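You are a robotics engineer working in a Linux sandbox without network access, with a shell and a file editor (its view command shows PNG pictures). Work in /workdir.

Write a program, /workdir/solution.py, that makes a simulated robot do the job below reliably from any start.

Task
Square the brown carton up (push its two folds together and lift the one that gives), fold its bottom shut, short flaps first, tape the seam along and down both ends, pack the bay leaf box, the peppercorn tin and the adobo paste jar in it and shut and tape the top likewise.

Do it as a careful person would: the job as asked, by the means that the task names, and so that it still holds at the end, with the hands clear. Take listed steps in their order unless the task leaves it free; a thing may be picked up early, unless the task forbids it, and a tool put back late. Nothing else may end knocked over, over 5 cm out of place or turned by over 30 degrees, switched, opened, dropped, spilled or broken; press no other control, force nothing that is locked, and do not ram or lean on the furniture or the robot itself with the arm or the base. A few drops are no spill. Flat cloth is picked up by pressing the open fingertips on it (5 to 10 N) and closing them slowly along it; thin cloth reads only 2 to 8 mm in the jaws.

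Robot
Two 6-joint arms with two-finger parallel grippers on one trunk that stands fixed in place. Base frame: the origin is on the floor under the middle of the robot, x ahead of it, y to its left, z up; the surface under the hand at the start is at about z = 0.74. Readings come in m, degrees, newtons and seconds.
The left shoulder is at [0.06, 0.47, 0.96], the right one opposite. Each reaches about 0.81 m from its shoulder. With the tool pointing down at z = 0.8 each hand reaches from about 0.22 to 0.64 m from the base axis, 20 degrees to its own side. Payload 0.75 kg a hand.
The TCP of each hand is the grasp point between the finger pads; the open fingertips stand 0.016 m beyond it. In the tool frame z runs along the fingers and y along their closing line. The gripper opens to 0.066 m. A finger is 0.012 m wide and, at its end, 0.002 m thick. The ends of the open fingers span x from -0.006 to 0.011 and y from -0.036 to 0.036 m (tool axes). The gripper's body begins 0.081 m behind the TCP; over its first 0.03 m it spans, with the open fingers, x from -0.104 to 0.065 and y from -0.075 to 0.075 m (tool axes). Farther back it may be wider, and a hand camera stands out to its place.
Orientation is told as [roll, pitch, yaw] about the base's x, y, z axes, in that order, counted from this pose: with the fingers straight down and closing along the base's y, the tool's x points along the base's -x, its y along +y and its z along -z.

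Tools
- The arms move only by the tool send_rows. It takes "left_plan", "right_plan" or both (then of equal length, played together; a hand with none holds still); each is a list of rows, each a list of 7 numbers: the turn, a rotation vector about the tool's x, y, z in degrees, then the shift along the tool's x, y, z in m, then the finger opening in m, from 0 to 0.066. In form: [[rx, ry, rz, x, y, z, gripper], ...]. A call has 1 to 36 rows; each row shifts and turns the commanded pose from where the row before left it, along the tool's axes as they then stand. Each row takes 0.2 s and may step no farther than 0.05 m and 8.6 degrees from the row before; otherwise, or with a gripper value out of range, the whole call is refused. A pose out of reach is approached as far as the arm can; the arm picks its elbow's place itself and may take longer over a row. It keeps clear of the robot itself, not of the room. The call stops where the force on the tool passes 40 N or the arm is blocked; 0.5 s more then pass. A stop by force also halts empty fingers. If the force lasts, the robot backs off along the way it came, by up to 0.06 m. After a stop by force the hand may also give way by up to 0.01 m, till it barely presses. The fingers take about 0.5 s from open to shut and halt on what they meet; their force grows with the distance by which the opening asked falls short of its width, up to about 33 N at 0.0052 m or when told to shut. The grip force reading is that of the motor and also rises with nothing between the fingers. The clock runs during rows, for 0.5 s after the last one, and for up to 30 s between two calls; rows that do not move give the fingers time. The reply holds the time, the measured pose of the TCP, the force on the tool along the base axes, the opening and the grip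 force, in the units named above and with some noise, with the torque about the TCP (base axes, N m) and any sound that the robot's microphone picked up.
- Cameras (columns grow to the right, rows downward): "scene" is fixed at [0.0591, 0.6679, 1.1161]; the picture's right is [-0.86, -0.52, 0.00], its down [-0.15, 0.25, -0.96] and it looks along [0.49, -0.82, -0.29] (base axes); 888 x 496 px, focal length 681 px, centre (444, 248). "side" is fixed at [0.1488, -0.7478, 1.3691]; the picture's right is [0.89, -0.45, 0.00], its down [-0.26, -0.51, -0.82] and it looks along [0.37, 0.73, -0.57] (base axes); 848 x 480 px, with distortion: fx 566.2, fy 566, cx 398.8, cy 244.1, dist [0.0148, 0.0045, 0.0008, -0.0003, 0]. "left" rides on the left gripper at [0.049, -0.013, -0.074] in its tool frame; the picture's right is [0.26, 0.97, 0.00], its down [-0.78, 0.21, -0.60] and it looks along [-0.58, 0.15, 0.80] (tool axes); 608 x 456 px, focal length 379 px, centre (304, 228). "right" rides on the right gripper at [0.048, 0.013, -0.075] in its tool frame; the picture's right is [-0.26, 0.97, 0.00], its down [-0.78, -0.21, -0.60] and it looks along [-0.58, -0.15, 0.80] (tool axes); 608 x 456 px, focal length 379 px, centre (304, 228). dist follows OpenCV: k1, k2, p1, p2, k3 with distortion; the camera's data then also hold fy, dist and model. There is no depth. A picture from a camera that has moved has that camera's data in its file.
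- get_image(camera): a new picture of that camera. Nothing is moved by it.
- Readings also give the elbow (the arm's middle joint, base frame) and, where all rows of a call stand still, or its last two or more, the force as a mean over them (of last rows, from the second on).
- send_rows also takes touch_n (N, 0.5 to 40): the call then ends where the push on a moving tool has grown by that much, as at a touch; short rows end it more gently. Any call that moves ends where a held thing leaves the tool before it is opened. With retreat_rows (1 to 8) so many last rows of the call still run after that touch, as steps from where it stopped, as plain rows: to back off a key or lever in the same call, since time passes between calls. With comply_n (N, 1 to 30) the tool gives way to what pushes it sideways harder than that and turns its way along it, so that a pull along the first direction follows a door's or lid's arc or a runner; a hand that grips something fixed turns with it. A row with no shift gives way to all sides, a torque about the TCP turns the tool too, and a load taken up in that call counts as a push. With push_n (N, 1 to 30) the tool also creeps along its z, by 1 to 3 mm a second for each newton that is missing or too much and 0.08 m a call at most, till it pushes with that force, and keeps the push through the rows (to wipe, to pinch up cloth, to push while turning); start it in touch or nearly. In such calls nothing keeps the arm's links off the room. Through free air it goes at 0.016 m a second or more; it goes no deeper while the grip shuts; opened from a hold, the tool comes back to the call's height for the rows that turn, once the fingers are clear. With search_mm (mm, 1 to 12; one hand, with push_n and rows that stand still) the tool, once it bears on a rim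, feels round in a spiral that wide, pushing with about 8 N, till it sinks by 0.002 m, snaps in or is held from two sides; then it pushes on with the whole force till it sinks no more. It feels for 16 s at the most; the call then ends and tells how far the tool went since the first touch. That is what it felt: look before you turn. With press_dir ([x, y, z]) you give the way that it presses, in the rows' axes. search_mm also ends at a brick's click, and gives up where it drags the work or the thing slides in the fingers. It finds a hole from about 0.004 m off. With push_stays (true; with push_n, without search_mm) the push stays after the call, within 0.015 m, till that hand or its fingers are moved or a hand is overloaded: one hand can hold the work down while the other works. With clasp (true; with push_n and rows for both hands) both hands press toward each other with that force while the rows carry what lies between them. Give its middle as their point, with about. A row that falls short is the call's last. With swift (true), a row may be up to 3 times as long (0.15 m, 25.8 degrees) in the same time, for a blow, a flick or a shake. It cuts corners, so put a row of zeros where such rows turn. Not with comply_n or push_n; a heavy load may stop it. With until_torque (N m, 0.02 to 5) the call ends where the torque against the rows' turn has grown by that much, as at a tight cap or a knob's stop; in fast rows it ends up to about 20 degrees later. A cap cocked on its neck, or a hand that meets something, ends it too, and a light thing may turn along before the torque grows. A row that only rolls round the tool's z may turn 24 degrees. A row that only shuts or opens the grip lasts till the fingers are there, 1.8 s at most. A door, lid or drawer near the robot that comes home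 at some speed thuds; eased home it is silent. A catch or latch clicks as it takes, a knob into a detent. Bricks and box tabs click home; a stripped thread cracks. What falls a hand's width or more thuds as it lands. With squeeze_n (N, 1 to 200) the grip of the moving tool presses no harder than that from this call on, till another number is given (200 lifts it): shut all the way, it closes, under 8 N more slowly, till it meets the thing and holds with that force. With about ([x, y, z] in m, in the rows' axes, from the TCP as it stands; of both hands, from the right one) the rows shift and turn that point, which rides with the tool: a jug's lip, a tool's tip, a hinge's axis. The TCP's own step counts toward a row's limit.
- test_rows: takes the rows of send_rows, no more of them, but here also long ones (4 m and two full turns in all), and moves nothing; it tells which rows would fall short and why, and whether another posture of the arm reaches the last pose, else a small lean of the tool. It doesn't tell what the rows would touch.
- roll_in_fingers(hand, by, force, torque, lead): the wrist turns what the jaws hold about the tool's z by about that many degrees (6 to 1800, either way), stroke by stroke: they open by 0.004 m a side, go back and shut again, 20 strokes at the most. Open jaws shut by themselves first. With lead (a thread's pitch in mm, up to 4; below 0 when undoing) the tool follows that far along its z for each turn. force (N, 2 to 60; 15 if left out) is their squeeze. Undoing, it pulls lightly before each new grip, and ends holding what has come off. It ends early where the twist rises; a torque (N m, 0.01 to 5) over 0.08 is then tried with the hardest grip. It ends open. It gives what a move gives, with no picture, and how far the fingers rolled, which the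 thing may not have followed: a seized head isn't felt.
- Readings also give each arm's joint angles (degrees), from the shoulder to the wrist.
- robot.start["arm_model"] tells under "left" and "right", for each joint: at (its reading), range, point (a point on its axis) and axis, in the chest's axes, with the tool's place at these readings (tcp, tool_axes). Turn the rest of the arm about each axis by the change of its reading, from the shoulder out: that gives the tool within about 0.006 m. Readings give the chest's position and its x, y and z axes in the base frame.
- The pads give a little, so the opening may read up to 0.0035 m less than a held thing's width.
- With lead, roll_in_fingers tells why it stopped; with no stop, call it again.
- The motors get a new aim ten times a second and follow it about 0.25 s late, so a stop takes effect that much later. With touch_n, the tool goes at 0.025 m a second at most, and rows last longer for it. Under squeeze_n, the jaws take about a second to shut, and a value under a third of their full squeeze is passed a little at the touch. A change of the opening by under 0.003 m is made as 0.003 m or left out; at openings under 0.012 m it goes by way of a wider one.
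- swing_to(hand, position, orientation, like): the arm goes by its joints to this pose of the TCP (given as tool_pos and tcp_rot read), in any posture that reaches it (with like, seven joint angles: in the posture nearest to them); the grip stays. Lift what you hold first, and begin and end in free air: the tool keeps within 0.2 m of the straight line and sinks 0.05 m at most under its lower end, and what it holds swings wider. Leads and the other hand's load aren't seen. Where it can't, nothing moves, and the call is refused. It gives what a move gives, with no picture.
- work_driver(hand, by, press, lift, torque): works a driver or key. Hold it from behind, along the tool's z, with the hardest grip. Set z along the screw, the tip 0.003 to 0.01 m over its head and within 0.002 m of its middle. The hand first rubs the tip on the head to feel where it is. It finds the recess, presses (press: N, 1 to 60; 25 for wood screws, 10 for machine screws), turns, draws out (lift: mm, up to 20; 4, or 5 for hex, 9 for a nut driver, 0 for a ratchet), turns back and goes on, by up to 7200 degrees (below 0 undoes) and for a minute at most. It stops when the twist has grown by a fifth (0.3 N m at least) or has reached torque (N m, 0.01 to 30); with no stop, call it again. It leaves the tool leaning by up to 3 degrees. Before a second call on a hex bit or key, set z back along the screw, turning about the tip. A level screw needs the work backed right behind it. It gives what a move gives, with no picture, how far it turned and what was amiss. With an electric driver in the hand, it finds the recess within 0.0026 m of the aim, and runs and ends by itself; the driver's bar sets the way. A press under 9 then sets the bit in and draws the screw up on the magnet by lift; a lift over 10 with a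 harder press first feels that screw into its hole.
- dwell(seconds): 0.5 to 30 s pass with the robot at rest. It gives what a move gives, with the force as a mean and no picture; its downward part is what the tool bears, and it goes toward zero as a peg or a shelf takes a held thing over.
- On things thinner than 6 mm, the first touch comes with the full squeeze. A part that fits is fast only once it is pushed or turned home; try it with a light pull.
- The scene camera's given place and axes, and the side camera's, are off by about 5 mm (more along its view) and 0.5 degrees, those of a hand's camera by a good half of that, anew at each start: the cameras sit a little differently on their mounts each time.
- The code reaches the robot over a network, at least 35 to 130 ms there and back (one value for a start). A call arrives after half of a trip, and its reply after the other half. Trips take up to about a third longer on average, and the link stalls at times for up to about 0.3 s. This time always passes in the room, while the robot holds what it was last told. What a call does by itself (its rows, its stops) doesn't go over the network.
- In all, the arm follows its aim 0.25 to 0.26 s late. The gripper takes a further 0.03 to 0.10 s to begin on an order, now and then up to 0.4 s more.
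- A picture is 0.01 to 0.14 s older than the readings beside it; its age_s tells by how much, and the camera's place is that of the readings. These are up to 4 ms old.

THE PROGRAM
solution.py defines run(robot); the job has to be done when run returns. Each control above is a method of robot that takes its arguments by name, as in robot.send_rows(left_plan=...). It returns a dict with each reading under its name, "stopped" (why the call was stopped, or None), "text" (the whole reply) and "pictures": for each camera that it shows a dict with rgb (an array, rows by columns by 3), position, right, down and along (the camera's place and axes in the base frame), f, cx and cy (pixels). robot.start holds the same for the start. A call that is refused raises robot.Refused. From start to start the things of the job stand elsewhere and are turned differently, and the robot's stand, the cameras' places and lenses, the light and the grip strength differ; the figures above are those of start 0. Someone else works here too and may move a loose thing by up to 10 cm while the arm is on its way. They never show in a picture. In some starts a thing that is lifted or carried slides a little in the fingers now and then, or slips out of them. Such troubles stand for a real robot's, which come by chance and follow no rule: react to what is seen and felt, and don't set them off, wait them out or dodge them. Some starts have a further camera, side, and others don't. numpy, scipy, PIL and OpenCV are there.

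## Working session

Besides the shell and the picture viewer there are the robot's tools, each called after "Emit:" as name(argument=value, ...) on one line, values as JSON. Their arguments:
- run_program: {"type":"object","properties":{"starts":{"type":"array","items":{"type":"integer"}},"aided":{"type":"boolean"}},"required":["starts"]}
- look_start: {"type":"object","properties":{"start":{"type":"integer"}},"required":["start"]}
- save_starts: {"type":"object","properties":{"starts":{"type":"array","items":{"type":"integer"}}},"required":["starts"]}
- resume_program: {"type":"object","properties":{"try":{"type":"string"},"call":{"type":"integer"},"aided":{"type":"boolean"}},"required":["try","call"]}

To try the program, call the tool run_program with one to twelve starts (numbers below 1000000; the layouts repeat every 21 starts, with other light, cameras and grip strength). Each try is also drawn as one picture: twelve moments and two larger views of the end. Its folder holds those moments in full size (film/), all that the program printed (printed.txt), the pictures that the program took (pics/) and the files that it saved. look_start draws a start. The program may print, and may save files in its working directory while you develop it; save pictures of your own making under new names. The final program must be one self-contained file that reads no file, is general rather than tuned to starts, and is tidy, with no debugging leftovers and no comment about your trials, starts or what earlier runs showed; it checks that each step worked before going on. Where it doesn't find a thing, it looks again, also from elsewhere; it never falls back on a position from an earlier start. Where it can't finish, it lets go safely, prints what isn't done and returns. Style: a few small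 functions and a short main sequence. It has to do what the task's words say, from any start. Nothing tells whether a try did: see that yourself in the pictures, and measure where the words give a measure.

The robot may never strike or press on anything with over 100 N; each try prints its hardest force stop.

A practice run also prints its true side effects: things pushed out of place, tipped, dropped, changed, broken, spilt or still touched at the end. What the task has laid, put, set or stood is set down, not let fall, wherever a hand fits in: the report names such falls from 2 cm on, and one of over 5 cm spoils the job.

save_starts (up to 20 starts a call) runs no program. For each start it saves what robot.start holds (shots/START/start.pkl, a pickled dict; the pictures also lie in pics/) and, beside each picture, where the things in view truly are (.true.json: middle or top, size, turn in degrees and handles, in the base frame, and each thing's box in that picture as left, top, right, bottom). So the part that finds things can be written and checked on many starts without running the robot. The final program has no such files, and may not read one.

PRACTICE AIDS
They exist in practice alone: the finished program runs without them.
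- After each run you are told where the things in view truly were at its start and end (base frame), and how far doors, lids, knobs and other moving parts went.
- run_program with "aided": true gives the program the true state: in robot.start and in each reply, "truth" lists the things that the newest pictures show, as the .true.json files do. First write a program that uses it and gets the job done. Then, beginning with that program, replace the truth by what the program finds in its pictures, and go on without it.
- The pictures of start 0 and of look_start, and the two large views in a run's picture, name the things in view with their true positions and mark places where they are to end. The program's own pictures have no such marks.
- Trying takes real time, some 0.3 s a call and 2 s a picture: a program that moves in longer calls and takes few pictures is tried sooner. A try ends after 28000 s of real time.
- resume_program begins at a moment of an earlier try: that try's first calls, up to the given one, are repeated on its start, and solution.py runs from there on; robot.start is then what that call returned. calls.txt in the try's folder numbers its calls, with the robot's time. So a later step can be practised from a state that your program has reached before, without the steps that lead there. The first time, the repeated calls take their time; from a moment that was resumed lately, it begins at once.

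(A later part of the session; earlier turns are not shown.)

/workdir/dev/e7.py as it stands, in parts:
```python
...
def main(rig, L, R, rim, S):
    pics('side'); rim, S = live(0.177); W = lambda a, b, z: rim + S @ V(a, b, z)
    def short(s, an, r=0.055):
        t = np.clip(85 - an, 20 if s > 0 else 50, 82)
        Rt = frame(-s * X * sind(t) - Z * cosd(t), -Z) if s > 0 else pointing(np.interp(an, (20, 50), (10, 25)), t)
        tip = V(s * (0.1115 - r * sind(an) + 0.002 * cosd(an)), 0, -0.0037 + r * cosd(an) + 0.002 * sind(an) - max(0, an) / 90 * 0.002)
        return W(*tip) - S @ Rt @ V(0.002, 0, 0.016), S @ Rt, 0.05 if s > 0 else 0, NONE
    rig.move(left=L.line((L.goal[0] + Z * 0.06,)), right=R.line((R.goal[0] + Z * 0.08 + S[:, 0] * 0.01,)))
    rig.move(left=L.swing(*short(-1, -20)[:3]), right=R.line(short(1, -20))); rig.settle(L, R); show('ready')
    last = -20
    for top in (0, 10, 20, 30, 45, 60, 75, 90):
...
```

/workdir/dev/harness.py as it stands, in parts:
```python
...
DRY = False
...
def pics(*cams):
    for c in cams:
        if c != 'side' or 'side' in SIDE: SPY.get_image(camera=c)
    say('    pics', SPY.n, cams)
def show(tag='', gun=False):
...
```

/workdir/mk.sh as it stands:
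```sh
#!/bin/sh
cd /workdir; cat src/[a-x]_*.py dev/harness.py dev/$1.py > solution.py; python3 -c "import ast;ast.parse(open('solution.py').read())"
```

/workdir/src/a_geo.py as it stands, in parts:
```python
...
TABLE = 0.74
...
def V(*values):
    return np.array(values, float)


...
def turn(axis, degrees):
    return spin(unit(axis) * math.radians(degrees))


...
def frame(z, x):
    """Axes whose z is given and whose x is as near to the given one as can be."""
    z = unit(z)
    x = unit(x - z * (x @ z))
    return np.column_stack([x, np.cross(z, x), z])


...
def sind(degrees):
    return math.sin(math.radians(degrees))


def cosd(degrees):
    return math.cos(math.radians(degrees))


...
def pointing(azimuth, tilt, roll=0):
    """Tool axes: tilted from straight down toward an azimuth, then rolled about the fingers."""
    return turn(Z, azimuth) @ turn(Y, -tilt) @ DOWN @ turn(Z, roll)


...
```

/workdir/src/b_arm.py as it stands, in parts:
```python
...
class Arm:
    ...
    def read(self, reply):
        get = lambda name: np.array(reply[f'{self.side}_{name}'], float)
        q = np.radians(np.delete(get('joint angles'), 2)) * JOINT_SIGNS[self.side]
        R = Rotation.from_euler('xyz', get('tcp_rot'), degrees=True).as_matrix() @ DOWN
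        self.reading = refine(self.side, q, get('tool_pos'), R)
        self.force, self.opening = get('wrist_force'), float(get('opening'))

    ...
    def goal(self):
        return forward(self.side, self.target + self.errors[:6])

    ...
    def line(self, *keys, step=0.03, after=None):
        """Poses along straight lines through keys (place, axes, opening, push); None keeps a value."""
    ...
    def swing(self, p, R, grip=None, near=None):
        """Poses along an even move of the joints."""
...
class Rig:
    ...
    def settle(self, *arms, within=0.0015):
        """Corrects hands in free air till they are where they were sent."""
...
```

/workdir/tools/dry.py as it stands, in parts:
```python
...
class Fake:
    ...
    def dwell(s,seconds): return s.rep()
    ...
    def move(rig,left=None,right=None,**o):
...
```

```bash
cd /workdir; python3 - <<'E'
s=open('dev/e7.py').read()
a=s.index("    def short(s"); b=s.index("    pics('side')\n    rig.move(left=L.line((L.goal[0] - S")
s=s[:a]+'''    def short(s, an, F=0, r=0.058):
        t = np.clip(88 - an, 15 if s > 0 else 46, 84)
        Rt = frame(-s * X * sind(t) - Z * cosd(t), -Z) if s > 0 else pointing(np.interp(an, (20, 50), (8, 22)), t)
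        tip = V(s * (0.1115 - r * sind(an) + 0.002 * cosd(an)), 0, -0.0037 + r * cosd(an) + 0.002 * sind(an) - max(0, an) / 90 * 0.002)
        return W(*tip) - S @ Rt @ V(0.002, 0, 0.016), S @ Rt, 0.05 if s > 0 else 0, S @ V(-s * cosd(an), 0, -sind(an)) * F
    rig.move(left=L.line((L.goal[0] + Z * 0.06,)), right=R.line((R.goal[0] + Z * 0.08 + S[:, 0] * 0.01,)))
    rig.move(left=L.swing(*short(-1, -20)[:3]), right=R.line(short(1, -20))); rig.settle(L, R); show('ready')
    rig.move(left=L.line(short(-1, 0), step=0.008), right=R.line(short(1, 0), step=0.008))
    F = 0; flap = lambda: (SPY.truth['left bottom flap']['now'] + SPY.truth['right bottom flap']['now']) / 2
    for top in (5, 10, 15, 20, 25, 30, 36, 42, 50, 58, 66, 74, 82, 90, 90, 84, 78, 70, 62, 54, 46, 38, 30):
        rig.move(left=L.line(short(-1, top, F), step=0.008), right=R.line(short(1, top, F), step=0.008))
        for _ in range(0 if DRY else 2):
            if abs(top - flap()) < 1: break
            F = max(0, F + 0.5 * (top - flap())); rig.move(left=L.line(short(-1, top, F)), right=R.line(short(1, top, F)))
        show(f'short {top} F={F:.1f}')
        if not DRY and SPY.truth['left wall']['now'] < 70: return
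        if top == 90: pics('side')
    rig.move(left=L.line(*[short(-1, a) for a in range(top, -11, -5)]), right=R.line(*[short(1, a) for a in range(top, -11, -5)])); show('back')
'''+s[b:]
open('dev/e7.py','w').write(s)
E
./mk.sh e7; python3 tools/dry.py 10 | tail -1
```

```text
10 CHECKPOINT deep 127 56.199999999999996
```

Emit:
resume_program(try="029_start10", call=82, aided=true)

```text
start 10: the program ran to its end; ended at 267 s after 73 calls; force stops 0; side effects: none; picture: runs/032_start10/film.png
truly, at the start (base frame, m): brown carton middle [0.423, -0.038, 0.742], turned -91.0 degrees; bay leaf box middle [0.579, 0.196, 0.762], turned -166.0 degrees; brown carton inside top [0.379, -0.037, 0.818], turned -91.0 degrees; peppercorn tin middle [0.565, 0.275, 0.764], turned -170.0 degrees; adobo paste jar middle [0.55, 0.353, 0.764], turned -170.0 degrees; pink tray middle [0.565, 0.275, 0.747], turned -170.0 degrees; brown carton left bottom flap middle [0.339, -0.001, 0.748], turned to 0.0 degrees (shut 90.0, open 0.0); brown carton front bottom flap middle [0.335, -0.036, 0.742], turned to 0.0 degrees (shut 90.0, open 0.0); brown carton left wall middle [0.424, -0.003, 0.748], turned to 2.0 degrees (shut 90.0, open 0.0); brown carton back bottom flap middle [0.332, -0.186, 0.751], turned to 0.0 degrees (shut 90.0, open 0.0); brown carton right bottom flap middle [0.335, -0.221, 0.744], turned to -0.0 degrees (shut 90.0, open 0.0); brown carton back wall middle [0.421, -0.188, 0.751], turned to 178.0 degrees (shut 90.0, open 0.0); brown carton left top flap middle [0.509, -0.004, 0.748], turned to 0.0 degrees (shut 90.0, open 0.0); brown carton right wall middle [0.42, -0.223, 0.744], turned to 2.0 degrees (shut 90.0, open 0.0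); brown carton front top flap middle [0.512, -0.039, 0.742], turned to 0.0 degrees (shut 90.0, open 0.0); brown carton back top flap middle [0.51, -0.189, 0.751], turned to 0.0 degrees (shut 90.0, open 0.0)
truly, at the end (base frame, m): brown carton middle [0.343, -0.131, 0.866], turned -107.0 degrees; bay leaf box middle [0.579, 0.196, 0.762], turned -166.0 degrees; brown carton inside top [0.416, -0.153, 0.911], turned -107.0 degrees; peppercorn tin middle [0.565, 0.275, 0.764], turned -170.0 degrees; adobo paste jar middle [0.55, 0.353, 0.764], turned -170.0 degrees; brown carton left bottom flap middle [0.436, -0.081, 0.932], turned to 59.9 degrees (shut 90.0, open 0.0); brown carton front bottom flap middle [0.342, -0.131, 0.955], turned to -0.4 degrees (shut 90.0, open 0.0); brown carton back bottom flap middle [0.488, -0.182, 0.955], turned to -0.1 degrees (shut 90.0, open 0.0); brown carton left wall middle [0.447, -0.05, 0.866], turned to 87.4 degrees (shut 90.0, open 0.0); brown carton right bottom flap middle [0.394, -0.232, 0.931], turned to 62.2 degrees (shut 90.0, open 0.0); brown carton back wall middle [0.488, -0.182, 0.866], turned to 92.6 degrees (shut 90.0, open 0.0); brown carton left top flap middle [0.447, -0.05, 0.782], turned to 0.0 degrees (shut 90.0, open 0.0); brown carton right wall middle [0.383, -0.264, 0.866], turned to 87.4 degrees (shut 90.0, open 0.0); brown carton front top flap middle [0.343, -0.132, 0.778], turned to 1.1 degrees (shut 90.0, open 0.0); brown carton back top flap middle [0.487, -0.182, 0.778], turned to 1.1 degrees (shut 90.0, open 0.0); brown carton right top flap middle [0.383, -0.264, 0.782], turned to -0.0 degrees (shut 90.0, open 0.0)
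truly, parts that move: brown carton left bottom flap turns from 90 (shut) to 0 (open) degrees: 0 at the start, 0 to 118 on the way, 59.9 at the end; brown carton front bottom flap turns from 90 (shut) to 0 (open) degrees: 0 at the start, -0.4 to 2.6 on the way, -0.4 at the end; brown carton left wall turns from 90 (shut) to 0 (open) degrees: 2 at the start, 2 to 91.7 on the way, 87.4 at the end; brown carton back bottom flap turns from 90 (shut) to 0 (open) degrees: 0 at the start, -0.1 to 0 on the way, -0.1 at the end; brown carton right bottom flap turns from 90 (shut) to 0 (open) degrees: -0 at the start, -0 to 112.1 on the way, 62.2 at the end; brown carton back wall turns from 90 (shut) to 0 (open) degrees: 178 at the start, 88.3 to 178 on the way, 92.6 at the end; brown carton left top flap turns from 90 (shut) to 0 (open) degrees: 0 at the start, 0 to 0 on the way, 0 at the end; brown carton right wall turns from 90 (shut) to 0 (open) degrees: 2 at the start, 2 to 91.7 on the way, 87.4 at the end
```

```bash
cd /workdir; ./lg | sed 's/ t=[0-9]*//;s/ o50//'; ./last 2 2 600
```

```text
runs/032_start10
    pics 83 ('side',)
[85] ready l:e0/-0/-0 F11/-8/-6 r:e-1/-0/-1 F8/-2/-5 w 88.6 b -0/-0/0/0 t -0/-0/0/0 345/-122/866 -105/90
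[89] short 5 F=2.1 l:e1/-1/2 F-5/6/2 r:e1/-1/-1 F-2/-2/-4 w 88.0 b 5/4/0/0 t -0/-0/0/0 345/-126/866 -104/90
[92] short 10 F=3.8 l:e1/-1/-1 F1/3/-6 r:e1/-1/-1 F1/-4/-5 w 88.1 b 9/10/0/0 t -0/-0/0/0 344/-126/867 -104/90
[95] short 15 F=5.4 l:e1/-0/-1 F8/-1/-5 r:e1/-1/-2 F2/-5/-5 w 88.8 b 13/16/0/0 t -0/-0/0/0 344/-127/867 -104/90
[96] short 20 F=5.4 l:e1/-0/0 F3/4/-3 r:e-1/0/-3 F-2/-4/-5 w 88.7 b 19/21/0/0 t 0/-0/0/0 343/-127/866 -104/90
[97] short 25 F=5.4 l:e2/0/-0 F4/4/-3 r:e-0/-1/-3 F-1/-5/-5 w 88.7 b 23/26/0/0 t 0/-0/0/0 343/-127/866 -104/90
[98] short 30 F=5.4 l:e2/-0/-1 F2/2/-4 r:e-0/-1/-3 F-1/-5/-3 w 88.7 b 29/31/0/0 t 0/-0/0/0 343/-127/866 -104/90
[99] short 36 F=5.4 l:e3/2/1 F-4/9/-1 r:e-0/-1/-3 F0/-3/-2 w 88.8 b 33/38/0/0 t 0/-0/0/0 343/-127/866 -104/90
[100] short 42 F=5.4 l:e2/-1/-1 F-7/12/3 r:e-1/-1/-3 F-8/-7/2 w 89.1 b 42/44/0/0 t 0/-0/1/-0 343/-127/866 -105/90
[103] short 50 F=0.1 l:e2/0/-2 F4/-5/-2 r:e0/-1/-4 F-5/-3/-1 w 89.1 b 52/54/0/0 t 0/-0/0/0 344/-128/866 -105/90
[106] short 58 F=2.7 l:e6/1/2 F-5/8/5 r:e1/-2/-2 F-4/-5/4 w 89.7 b 56/60/0/0 t 0/-0/1/2 346/-129/866 -105/90
[109] short 66 F=1.1 l:e7/1/3 F-7/11/0 r:e1/-2/-3 F-8/-5/1 w 90.1 b 65/69/0/0 t 0/-0/1/1 346/-129/866 -105/90
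[112] short 74 F=3.1 l:e11/2/9 F-6/10/9 r:e2/-3/-3 F-2/-3/6 w 90.7 b 67/77/0/0 t 0/-0/-0/3 348/-131/866 -105/90
[115] short 82 F=6.1 l:e13/3/16 F-6/11/18 r:e2/-3/-7 F1/-1/5 w 91.4 b 68/93/1/0 t 0/-0/-1/3 349/-132/866 -106/90
[118] short 90 F=4.1 l:e12/4/10 F6/-2/16 r:e2/-4/-4 F0/-1/13 w 91.7 b 86/98/2/0 t 0/-0/-0/2 348/-133/866 -106/90
    pics 119 ('side',)
[122] short 90 F=2.1 l:e12/5/9 F-5/8/10 r:e1/-4/-4 F-0/-2/9 w 91.7 b 86/99/2/0 t 0/-0/0/2 347/-133/866 -106/90
    pics 123 ('side',)
[126] short 84 F=0.0 l:e8/4/4 F9/-8/2 r:e-1/-2/-4 F1/0/-2 w 91.7 b 85/91/2/0 t 0/-0/2/0 345/-132/866 -106/90
[127] short 78 F=0.0 l:e7/4/6 F3/-1/-4 r:e-1/-1/-2 F0/-0/-5 w 91.3 b 74/82/1/0 t 0/-0/2/0 345/-132/866 -106/90
[128] short 70 F=0.0 l:e5/3/5 F1/-1/-5 r:e0/-0/-2 F10/6/1 w 89.7 b 65/74/1/0 t 0/-0/2/0 344/-131/866 -106/90
[129] short 62 F=0.0 l:e4/1/4 F3/-3/-5 r:e0/0/-2 F11/6/1 w 89.5 b 57/67/1/0 t 0/-0/2/0 344/-132/866 -105/90
[130] short 54 F=0.0 l:e4/0/4 F11/-14/-1 r:e0/1/-2 F10/5/0 w 89.4 b 49/60/1/0 t 0/-0/2/0 344/-132/866 -105/90
[133] short 46 F=0.0 l:e1/-1/4 F3/-4/-4 r:e-1/0/-2 F9/5/-1 w 89.4 b 49/57/1/0 t 0/-0/2/0 344/-132/866 -105/90
[136] short 38 F=0.0 l:e2/1/2 F10/-11/-2 r:e-2/0/-0 F8/3/-2 w 89.4 b 49/57/1/0 t 0/-0/2/0 344/-132/866 -105/90
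[139] short 30 F=0.0 l:e1/1/1 F10/-10/-3 r:e-2/1/1 F3/1/1 w 89.4 b 49/57/1/0 t 0/-0/2/0 344/-132/866 -105/90
[140] back l:e-0/-0/-2 F9/-7/-3 r:e-2/0/-1 F3/2/4 w 89.4 b 49/57/1/0 t 0/-0/2/0 344/-132/866 -105/90
    pics 141 ('side',)
CHECKPOINT short 142
[145] deep 1 100 l:e-0/0/1 F7/-4/-4 r:e0/2/1 F2/2/8 w 89.2 b 49/98/1/0 t 0/-0/2/0 343/-132/866 -105/90
[146] back l:e-0/0/2 F5/-3/-4 r:e-0/-1/-2 F0/1/-6 w 88.5 b 49/57/1/0 t 0/-0/2/0 343/-130/866 -105/90
[147] deep 1 115 l:e-1/0/2 F5/-3/-5 r:e1/1/4 F3/1/15 w 88.5 b 49/111/1/0 t 0/-0/1/0 343/-130/866 -105/90
[148] back l:e-1/0/3 F4/-4/-3 r:e-1/-1/-3 F-0/0/-6 w 88.2 b 49/60/2/0 t 0/-0/1/0 342/-131/866 -105/90
[149] deep 1 130 l:e-1/0/3 F4/-3/-3 r:e5/2/13 F4/0/28 w 88.2 b 49/112/2/0 t 0/-0/0/2 344/-131/866 -105/90
[150] back l:e-1/0/4 F4/-2/-3 r:e0/-1/-3 F0/0/-6 w 87.8 b 49/62/1/0 t 0/-0/1/1 341/-134/866 -107/90
[152] deep -1 125 l:e-1/0/4 F3/-2/-2 r:e1/3/5 F3/2/10 w 87.6 b 118/62/-0/-0 t 0/-0/1/1 342/-132/866 -107/90
[153] back l:e-1/0/5 F2/-2/-3 r:e0/-1/-5 F1/1/-6 w 87.4 b 60/62/-0/-0 t 0/-0/1/1 343/-131/866 -107/90
    pics 154 ('side',)
[155] later l:e-1/0/5 F2/-2/-3 r:e0/-1/-5 F1/1/-6 w 87.4 b 60/62/-0/-0 t 0/-0/1/1 343/-131/866 -107/90
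CHECKPOINT deep 155
```

```bash
cd /workdir; cat >> dev/harness.py <<'E'
def live(h, dry=(0.415, -0.157, -107)):
    if DRY: return V(*dry[:2], TABLE + h), turn(Z, dry[2])
    g = lambda n: V(*SPY.truth[n]['centre']); c = (g('left wall') + g('right wall')) / 2
    return V(*c[:2], TABLE + h), frame(Z, g('right wall') - g('left wall'))
E
cat > dev/e10.py <<'E'
RESUME = ('032_start10', 'deep')
def main(rig, L, R, rim, S):
    pics('side'); rim, S = live(0.177); W = lambda a, b, z: rim + S @ V(a, b, z)
    Rt = pointing(75, 0); k = W(0.07, 0, -0.011) - Rt @ V(0.002, 0, 0.016)
    rig.move(right=R.line((k + Z * 0.1, Rt), (k,), step=0.015)); show('hold')
    for _ in range(2): SPY.dwell(seconds=30)
    show('held'); rig.move(right=R.line((k + Z * 0.12,), step=0.008)); show('back')
    def long(s, an, F=0, r=0.058):
        n = V(0, -s * cosd(an), -sind(an)); tip = V(0, s * (0.0767 - r * sind(an)), r * cosd(an)) - n * 0.002
        if s > 0:
            Rt = frame(V(-0.3, 0, -1), X); sg = np.sign(Rt[1, 1])
            return W(*tip) - S @ Rt @ V(0.002, sg * 0.015, 0.016), S @ Rt, 0.03, S @ n * F
        Rt = S.T @ pointing(-40, 70)
        return W(*tip) - S @ Rt @ V(0.002, 0, 0.016), S @ Rt, 0, S @ n * F
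    up = lambda k, h: (k[0] + Z * h, *k[1:])
    rig.move(left=L.line((L.goal[0] + V(-0.1, 0.03, 0.05),)), right=R.line(up(long(1, -10), 0.04)))
    rig.move(left=L.swing(*long(-1, -30)[:3]), right=R.line(long(1, -10))); rig.settle(L, R); show('ready')
    for top, F in ((0, 0), (5, 3), (10, 6), (15, 8), (20, 8), (25, 8), (30, 8), (36, 8), (42, 8)):
        rig.move(left=L.line(long(-1, top, F), step=0.008), right=R.line(long(1, top, F), step=0.008)); show(f'long {top} {F}')
    pics('side')
    rig.move(left=L.line(*[long(-1, a) for a in range(top, -21, -5)]), right=R.line(*[long(1, a) for a in range(top, -1, -5)])); show('back')
E
./mk.sh e10; python3 tools/dry.py 10 v | cut -c1-150 | grep -v "jump [0123]$"
```

```text
160 608 l span 0.463 wx 0.39 wz 1.01 84>110 -96>-100 70>68 123>128 min|j5| 68 jump 7
160 608 r span 0.538 wx 0.41 wz 1.22 79>66 0>12 90>79 -38>-44 min|j5| 79 jump 4
161 609 l span 0.483 wx 0.16 wz 1.04 110>86 -100>-86 68>-36 128>70 min|j5| 4 jump 8
161 609 r span 0.528 wx 0.47 wz 1.18 66>73 12>12 79>72 -44>-46 min|j5| 72 jump 4
10 [173] back t=22 l:e0/0/0 F-1/-1/-0 o0 r:e-0/0/0 F0/-0/-1 o30 w 87.4 b 60/62/-0/-0 t 0/-0/1/1 343/-131/866 -107/90 21.999999999999996
```

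```bash
cd /workdir; ls; wc -l src/*.py dev/*.py tools/*.py; cat mk.sh; cat src/a_geo.py
```

```text
calib1.pkl
dev
last
lg
mk.sh
pics
runs
shots
solution.py
src
start0
tools
view
  150 src/a_geo.py
  144 src/b_arm.py
  192 src/c_see.py
   40 src/d_survey.py
   51 dev/core.py
  105 dev/drv.py
   40 dev/drv0.py
   24 dev/e1.py
   21 dev/e10.py
   26 dev/e2.py
   19 dev/e3.py
   72 dev/e4.py
   31 dev/e5.py
   16 dev/e6.py
   41 dev/e7.py
   31 dev/e8.py
   24 dev/e9.py
   66 dev/harness.py
   17 dev/lib0.py
   62 tools/calib1.py
   35 tools/calib2.py
   26 tools/calib3.py
   19 tools/calib4.py
   32 tools/common.py
   50 tools/dry.py
   24 tools/lagfit.py
   30 tools/lagfit2.py
    8 tools/layouts.py
   32 tools/lib.py
   15 tools/montage.py
   45 tools/pickviews.py
   29 tools/plotlay.py
   21 tools/servo1.py
   15 tools/stiff.py
 1553 total
#!/bin/sh
cd /workdir; cat src/[a-x]_*.py dev/harness.py dev/$1.py > solution.py; python3 -c "import ast;ast.parse(open('solution.py').read())"
import math

import cv2
import numpy as np
from scipy.ndimage import map_coordinates
from scipy.optimize import least_squares
from scipy.spatial.transform import Rotation

X, Y, Z = np.eye(3)
NONE = np.zeros(3)
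TABLE = 0.74
OPEN = 0.066


class Trouble(Exception):
    """A step cannot be finished."""


# ---------------------------------------------------------------- geometry

def V(*values):
    return np.array(values, float)


def unit(v):
    return np.asarray(v, float) / np.linalg.norm(v)


def spin(vector):
    """Rotation matrix of a rotation vector in radians."""
    return Rotation.from_rotvec(vector).as_matrix()


def turn(axis, degrees):
    return spin(unit(axis) * math.radians(degrees))


def rotvec(R):
    return Rotation.from_matrix(R).as_rotvec()


def angle_between(A, B):
    return math.degrees(math.acos(min(1, max(-1, (np.sum(A * B) - 1) / 2))))


def frame(z, x):
    """Axes whose z is given and whose x is as near to the given one as can be."""
    z = unit(z)
    x = unit(x - z * (x @ z))
    return np.column_stack([x, np.cross(z, x), z])


def rx(a):
    c, s = math.cos(a), math.sin(a)
    return np.array([[1, 0, 0], [0, c, -s], [0, s, c]])


def ry(a):
    c, s = math.cos(a), math.sin(a)
    return np.array([[c, 0, s], [0, 1, 0], [-s, 0, c]])


def rz(a):
    c, s = math.cos(a), math.sin(a)
    return np.array([[c, -s, 0], [s, c, 0], [0, 0, 1]])


def sind(degrees):
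    return math.sin(math.radians(degrees))


def cosd(degrees):
    return math.cos(math.radians(degrees))


# ---------------------------------------------------------------- kinematics

DOWN = np.diag([-1.0, 1.0, -1.0])
SHOULDER = {'left': V(0.06, 0.47, 0.96), 'right': V(0.06, -0.47, 0.96)}
JOINT_SIGNS = {'left': V(-1, 1, 1, -1, 1, -1), 'right': V(1, 1, 1, 1, 1, 1)}
JOINT_MIN = np.radians([-172, -102, 4, -170, -102, -170])
JOINT_MAX = np.radians([172, 68, 175, 170, 123, 170])
STIFFNESS = V(80, 160, 280, 85, 250, 13)
UPPER_ARM, FOREARM, HAND = V(0.06, 0, 0.3), 0.3, 0.1997
FLANGE = np.array([[0, 0, 1.0], [0, 1, 0], [-1, 0, 0]])


def chain(side, q):
    """The tool's place and axes, and a point on each joint's axis with its direction."""
    R1 = rz(q[0])
    R3 = R1 @ ry(q[1] + q[2] - math.pi / 2)
    R4 = R3 @ rx(q[3])
    R6 = R4 @ ry(q[4]) @ rx(q[5])
    shoulder = SHOULDER[side]
    elbow = shoulder + R1 @ ry(q[1]) @ UPPER_ARM
    wrist = elbow + R3[:, 0] * FOREARM
    points = np.array([shoulder, shoulder, elbow, wrist, wrist, wrist])
    axes = np.array([Z, R1[:, 1], R1[:, 1], R3[:, 0], R4[:, 1], R6[:, 0]])
    return wrist + R6[:, 0] * HAND, R6 @ FLANGE, points, axes


def pointing(azimuth, tilt, roll=0):
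    """Tool axes: tilted from straight down toward an azimuth, then rolled about the fingers."""
    return turn(Z, azimuth) @ turn(Y, -tilt) @ DOWN @ turn(Z, roll)


def forward(side, q):
    return chain(side, q)[:2]


def jacobian(side, q):
    p, _, points, axes = chain(side, q)
    return np.vstack([np.cross(axes, p - points).T, axes.T])


def inverse(side, p, R, near=None):
    """Joint angles for a pose, with the wrist bent the way nearest to near; None out of reach."""
    d = p - R[:, 2] * HAND - SHOULDER[side]
    span, upper = np.linalg.norm(d), np.linalg.norm(UPPER_ARM)
    if not 0.1 < span < upper + FOREARM - 0.004:
        return None
    crank = math.atan2(UPPER_ARM[0], UPPER_ARM[2])
    rise = math.acos((upper ** 2 + span ** 2 - FOREARM ** 2) / (2 * upper * span))
    bend = math.acos((span ** 2 - upper ** 2 - FOREARM ** 2) / (2 * upper * FOREARM))
    arm = [math.atan2(d[1], d[0]), math.atan2(math.hypot(d[0], d[1]), d[2]) - rise - crank, bend + crank]
    M = (rz(arm[0]) @ ry(arm[1] + arm[2] - math.pi / 2)).T @ R @ FLANGE.T
    ways = [V(*arm, math.atan2(s * M[1, 0], -s * M[2, 0]), s * math.acos(min(1, max(-1, M[0, 0]))),
              math.atan2(s * M[0, 1], s * M[0, 2])) for s in (1, -1)]
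    q = ways[0] if near is None else min(ways, key=lambda way: np.abs(way - near).sum())
    return q if np.all(q > JOINT_MIN) and np.all(q < JOINT_MAX) else None


def refine(side, q, p, R):
    """Joint angles close to q that agree with a finely measured pose."""
    p0, R0 = forward(side, q)
    J = jacobian(side, q) * V(1, 1, 1, 0.1, 0.1, 0.1)[:, None]
    return q + np.linalg.solve(J.T @ J + 1e-4 * np.eye(6), J.T @ np.r_[p - p0, 0.1 * rotvec(R @ R0.T)])


def lag(side, q, way):
    """How far the soft joints stay behind their aim: sag under the links' weight, and friction."""
    _, R, points, axes = chain(side, q)
    load = np.zeros(6)
    for joint, centre, mass in ((1, points[1:3].mean(0), 0.8), (2, points[2:4].mean(0), 0.75),
                                (5, points[3] + 0.09 * R[:, 2], 0.7)):
        load[:joint + 1] += (axes * np.cross(centre - points, -9.81 * mass * Z)).sum(1)[:joint + 1]
    friction = V(0.1, 0.25 + 0.085 * abs(load[1]), 0.45, 0.33, 0.3, 0.25)
    return np.radians(V(0, 0.13, 0.1, 0.4, 0.35, 0) * load - way * friction)
```

```bash
cd /workdir; cat src/b_arm.py; cat dev/harness.py
```

```text
# ---------------------------------------------------------------- arms

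class Arm:
    """One arm. Poses are true ones: the errors of the readings are allowed for."""

    def __init__(self, side, reply):
        self.side = side
        self.errors = np.zeros(12)      # joint offsets, then shift and turn of the camera on its mount
        self.way = np.zeros(6)          # the direction in which each joint last moved
        self.trim = np.zeros(6)         # how much each joint was measured to lag beyond the model
        self.grip, self.push = OPEN, np.zeros(3)
        self.load = (0.0, np.zeros(3))  # mass in the hand, and its centre in the tool's frame
        self.read(reply)
        self.aim = (forward(side, self.reading)[0] + V(0.001, 0, 0.0055), DOWN)
        self.target = self.reading.copy()

    def read(self, reply):
        get = lambda name: np.array(reply[f'{self.side}_{name}'], float)
        q = np.radians(np.delete(get('joint angles'), 2)) * JOINT_SIGNS[self.side]
        R = Rotation.from_euler('xyz', get('tcp_rot'), degrees=True).as_matrix() @ DOWN
        self.reading = refine(self.side, q, get('tool_pos'), R)
        self.force, self.opening = get('wrist_force'), float(get('opening'))

    @property
    def at(self):
        return forward(self.side, self.reading + self.errors[:6])

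    @property
    def goal(self):
        return forward(self.side, self.target + self.errors[:6])

    @property
    def pose(self):
        return (*self.goal, self.grip, self.push)

    def solve(self, p, R, near=None):
        q = inverse(self.side, p, R, self.target + self.errors[:6] if near is None else near)
        if q is None:
            raise Trouble(f'the {self.side} hand cannot reach {np.round(p, 3)}')
        return q

    def strain(self):
        """How far the soft joints give under the hand's push and load."""
        weight = 9.81 * self.load[0] * Z
        wrench = np.r_[self.push + weight, np.cross(self.goal[1] @ self.load[1], weight)]
        return jacobian(self.side, self.target).T @ wrench / STIFFNESS

    def command(self):
        return forward(self.side, self.target - lag(self.side, self.target, self.way) - self.trim + self.strain())

    def row(self, p, R, grip, push):
        """The row that takes the commanded pose to where it must be for the hand to push so at p, R."""
        q = self.solve(p, R) - self.errors[:6]
        self.way = np.clip(self.way + (q - self.target) / math.radians(0.4), -1, 1)
        self.target, self.grip, self.push = q, grip, push
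        (p, R), (p0, R0) = self.command(), self.aim
        twist, shift = np.degrees(rotvec(R0.T @ R)), R0.T @ (p - p0)
        twist *= min(1, 8.5 / (np.linalg.norm(twist) + 1e-9))
        shift *= min(1, 0.049 / (np.linalg.norm(shift) + 1e-9))
        self.aim = (p0 + R0 @ shift, R0 @ spin(np.radians(twist)))
        return [float(value) for value in (*twist, *shift, grip)]

    def halted(self):
        """After a stop the commanded pose is the measured one."""
        self.target, self.push = self.reading.copy(), np.zeros(3)
        self.trim[:] = 0
        self.aim = self.command()

    def line(self, *keys, step=0.03, after=None):
        """Poses along straight lines through keys (place, axes, opening, push); None keeps a value."""
        poses = list(after or [])
        for key in keys:
            p0, R0, _, f0 = last = poses[-1] if poses else self.pose
            p1, R1, grip, f1 = (old if new is None else new for new, old in zip((*key, None, None, None), last))
            twist = rotvec(R0.T @ R1)
            n = math.ceil(max(np.linalg.norm(p1 - p0) / step, angle_between(R0, R1) / 6.5,
                              np.linalg.norm(f1 - f0) / 4, 1) - 1e-6)
            poses += [(p0 + (p1 - p0) * t, R0 @ spin(twist * t), grip, f0 + (f1 - f0) * t)
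                      for t in np.arange(1, n + 1) / n]
        return poses

    def swing(self, p, R, grip=None, near=None):
        """Poses along an even move of the joints."""
        q0, q1 = self.target + self.errors[:6], self.solve(p, R, near)
        fine = [forward(self.side, q0 + (q1 - q0) * t) for t in np.linspace(0, 1, 41)]
        pace = [max(np.linalg.norm(a[0] - b[0]) / 0.035, angle_between(a[1], b[1]) / 7) for a, b in zip(fine, fine[1:])]
        n = max(1, math.ceil(max(pace) * 40))
        return [(*forward(self.side, q0 + (q1 - q0) * i / n), self.grip if grip is None else grip, NONE)
                for i in range(1, n + 1)]


class Rig:
    """Both arms and their cameras."""

    def __init__(self, robot):
        self.robot = robot
        self.left, self.right = Arm('left', robot.start), Arm('right', robot.start)

    def move(self, left=None, right=None, **options):
        """Plays lists of poses; returns why they were stopped, or None."""
        paths = {arm: path for arm, path in ((self.left, left), (self.right, right)) if path}
        count = max(map(len, paths.values()))
        for first in range(0, count, 36):
            rows = range(first, min(count, first + 36))
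            plans = {arm.side + '_plan': [arm.row(*path[min(i, len(path) - 1)]) for i in rows]
                     for arm, path in paths.items()}
            reply = self.robot.send_rows(**plans, **options)
            self.left.read(reply)
            self.right.read(reply)
            if reply['stopped']:
                for arm in paths:
                    arm.halted()
                return reply['stopped']
        return None

    def reposture(self, arm, p, R, near):
        """Goes to a pose in the posture nearest to near, also with the wrist bent the other way."""
        q = arm.solve(p, R, near) - arm.errors[:6]
        arm.target, arm.way, arm.push = q, np.sign(q - arm.target), NONE
        arm.aim = p, R = arm.command()
        reply = self.robot.swing_to(
            hand=arm.side, position=p.tolist(), like=np.insert(np.degrees(q * JOINT_SIGNS[arm.side]), 2, 0).tolist(),
            orientation=Rotation.from_matrix(R @ DOWN).as_euler('xyz', degrees=True).tolist())
        arm.read(reply)

    def settle(self, *arms, within=0.0015):
        """Corrects hands in free air till they are where they were sent."""
        for _ in range(3):
            again = {}
            for arm in arms:
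                if np.linalg.norm(arm.goal[0] - arm.at[0]) > within:
                    miss = arm.reading - arm.target
                    wrong = np.abs(miss) > np.radians([0.08, 0.08, 0.08, 0.3, 0.15, 0.6])
                    arm.trim += miss * wrong
                    arm.way[wrong] = -np.sign(miss[wrong])
                    again[arm.side] = [arm.pose]
            if not again:
                break
            self.move(**again)

    def look(self, arm):
        return View(arm, self.robot.get_image(camera=arm.side)['pictures'][arm.side])


import os, pickle, time, traceback
np.set_printoptions(precision=4, suppress=True, linewidth=170)
START = int(os.getcwd().split('start')[-1].split('_')[0])
DRY = False
LOG = open('log.txt', 'w')
def say(*a):
    print(*a, file=LOG, flush=True)
class Spy:
    def __init__(s, robot, first=0):
        s.robot = robot; s.start = robot.start; s.Refused = robot.Refused; s.n = first; s.log = []; s.truth = {}; s.rig = None; s.rep = robot.start; s.note('start', {}, robot.start)
    def note(s, name, kw, rep):
        for t in rep.get('truth', []): s.truth[t['name'].replace('brown carton ', '')] = dict(t, call=s.n)
        if 'left_tool_pos' in rep: s.rep = rep
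        arms = {a.side: pickle.loads(pickle.dumps(a.__dict__)) for a in (s.rig.left, s.rig.right)} if s.rig else None
        s.log.append(dict(call=s.n, name=name, kw={k: v for k, v in kw.items() if 'plan' not in k}, arms=arms,
                          rep={k: ({c: {a: b for a, b in p.items() if a != 'rgb'} for c, p in v.items()} if k == 'pictures' else v) for k, v in rep.items()}))
        if name not in ('start', 'get_image'):
            for line in rep['text'].split('\n'):
                if line.strip() and not line.startswith(('t:', 'left_', 'right_', 'chest', 'left joints', 'right joints', 'truth', 'stops so far')): say('    call', s.n, line[:230])
    def __getattr__(s, name):
        def call(**kw):
            rep = getattr(s.robot, name)(**kw); s.n += 1; s.note(name, kw, rep); return rep
        return call
def pics(*cams):
    for c in cams:
        if c != 'side' or 'side' in SIDE: SPY.get_image(camera=c)
    say('    pics', SPY.n, cams)
def show(tag='', gun=False):
    T = SPY.truth; g = lambda n: T.get(n, {}).get('now'); c = T.get('brown carton', {}); r = SPY.rig
    f = lambda v: '/'.join('-' if x is None else f'{x:.0f}' for x in v)
    out = [f"[{SPY.n}] {tag} t={SPY.rep['t']:.0f}"] + [f"{a.side[0]}:e{f((a.at[0] - a.goal[0]) * 1000)} F{f(a.force)} o{a.opening * 1000:.0f}" + (f' J{f(np.degrees(a.reading - a.target))}' if np.abs(a.reading - a.target).max() > 0.1 else '') for a in (r.left, r.right)]
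    out += ['w', g('left wall'), 'b', f([g(n + ' bottom flap') for n in ('left', 'right', 'front', 'back')]), 't', f([g(n + ' top flap') for n in ('left', 'right', 'front', 'back')]), f(V(*c.get('centre', (0, 0, 0))) * 1000), f([c.get('yaw'), c.get('tilt')])]
    if gun and 'red tape gun' in T:
        t = T['red tape gun']; p, R = r.right.at
        a, b = R.T @ (V(*t['centre']) - p), R.T @ (V(*t['handles'][0]) - p) if 'handles' in t else V(0, 0, 0)
        out += ['| gun', t['centre'], t['yaw'], t['tilt'], 'in hand', f(a * 1000), f(b * 1000), 'old' if t['call'] != SPY.n else '', 'M', SPY.rep['right_moment']]
    say(*out)
def checkpoint(name, **state):
    r = SPY.rig
    r.move(left=[r.left.pose]) if SPY.log[-1]['name'] == 'get_image' else None
    pickle.dump(dict(call=SPY.n, arms={a.side: a.__dict__ for a in (r.left, r.right)}, truth=SPY.truth, side=SIDE, state=state), open(f'ck_{name}.pkl', 'wb'))
    say('CHECKPOINT', name, SPY.n)
def run(robot):
    global SPY, SIDE
    ck = pickle.load(open(f'/workdir/runs/{RESUME[0]}/ck_{RESUME[1]}.pkl', 'rb')) if RESUME else None
    SPY = Spy(robot, ck['call'] if ck else 0); rig = SPY.rig = Rig(SPY); SIDE = ck['side'] if ck else list(robot.start['pictures'])
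    if ck:
        SPY.truth = {**ck['truth'], **SPY.truth}
        for a in (rig.left, rig.right):
            a.__dict__.update(ck['arms'][a.side])
            if RESUME[0] < '021': a.trim[:] = 0
    try: main(rig, rig.left, rig.right, **(ck['state'] if ck else {}))
    except Exception: say(traceback.format_exc()); print(traceback.format_exc()[-300:])
    finally: pickle.dump(SPY.log, open('log.pkl', 'wb'))
RESUME = None
def carton():
    T = SPY.truth; c = T['brown carton']; B = turn(Z, c['yaw']); return V(*c['centre'][:2], TABLE), B
def box_truth():
    """Centre of the box from its walls."""
    T = SPY.truth; new = [n for n in ('brown carton', 'back wall', 'left wall', 'right wall') if T[n]['call'] == SPY.n]
    c = lambda n: V(*T[n]['centre']); say('   ', new, *[c(n) for n in ('brown carton', 'back wall', 'left wall', 'right wall')])
    return (c('left wall') + c('right wall')) / 2, unit(c('right wall') - c('left wall'))
def live(h, dry=(0.415, -0.157, -107)):
    if DRY: return V(*dry[:2], TABLE + h), turn(Z, dry[2])
    g = lambda n: V(*SPY.truth[n]['centre']); c = (g('left wall') + g('right wall')) / 2
    return V(*c[:2], TABLE + h), frame(Z, g('right wall') - g('left wall'))
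```

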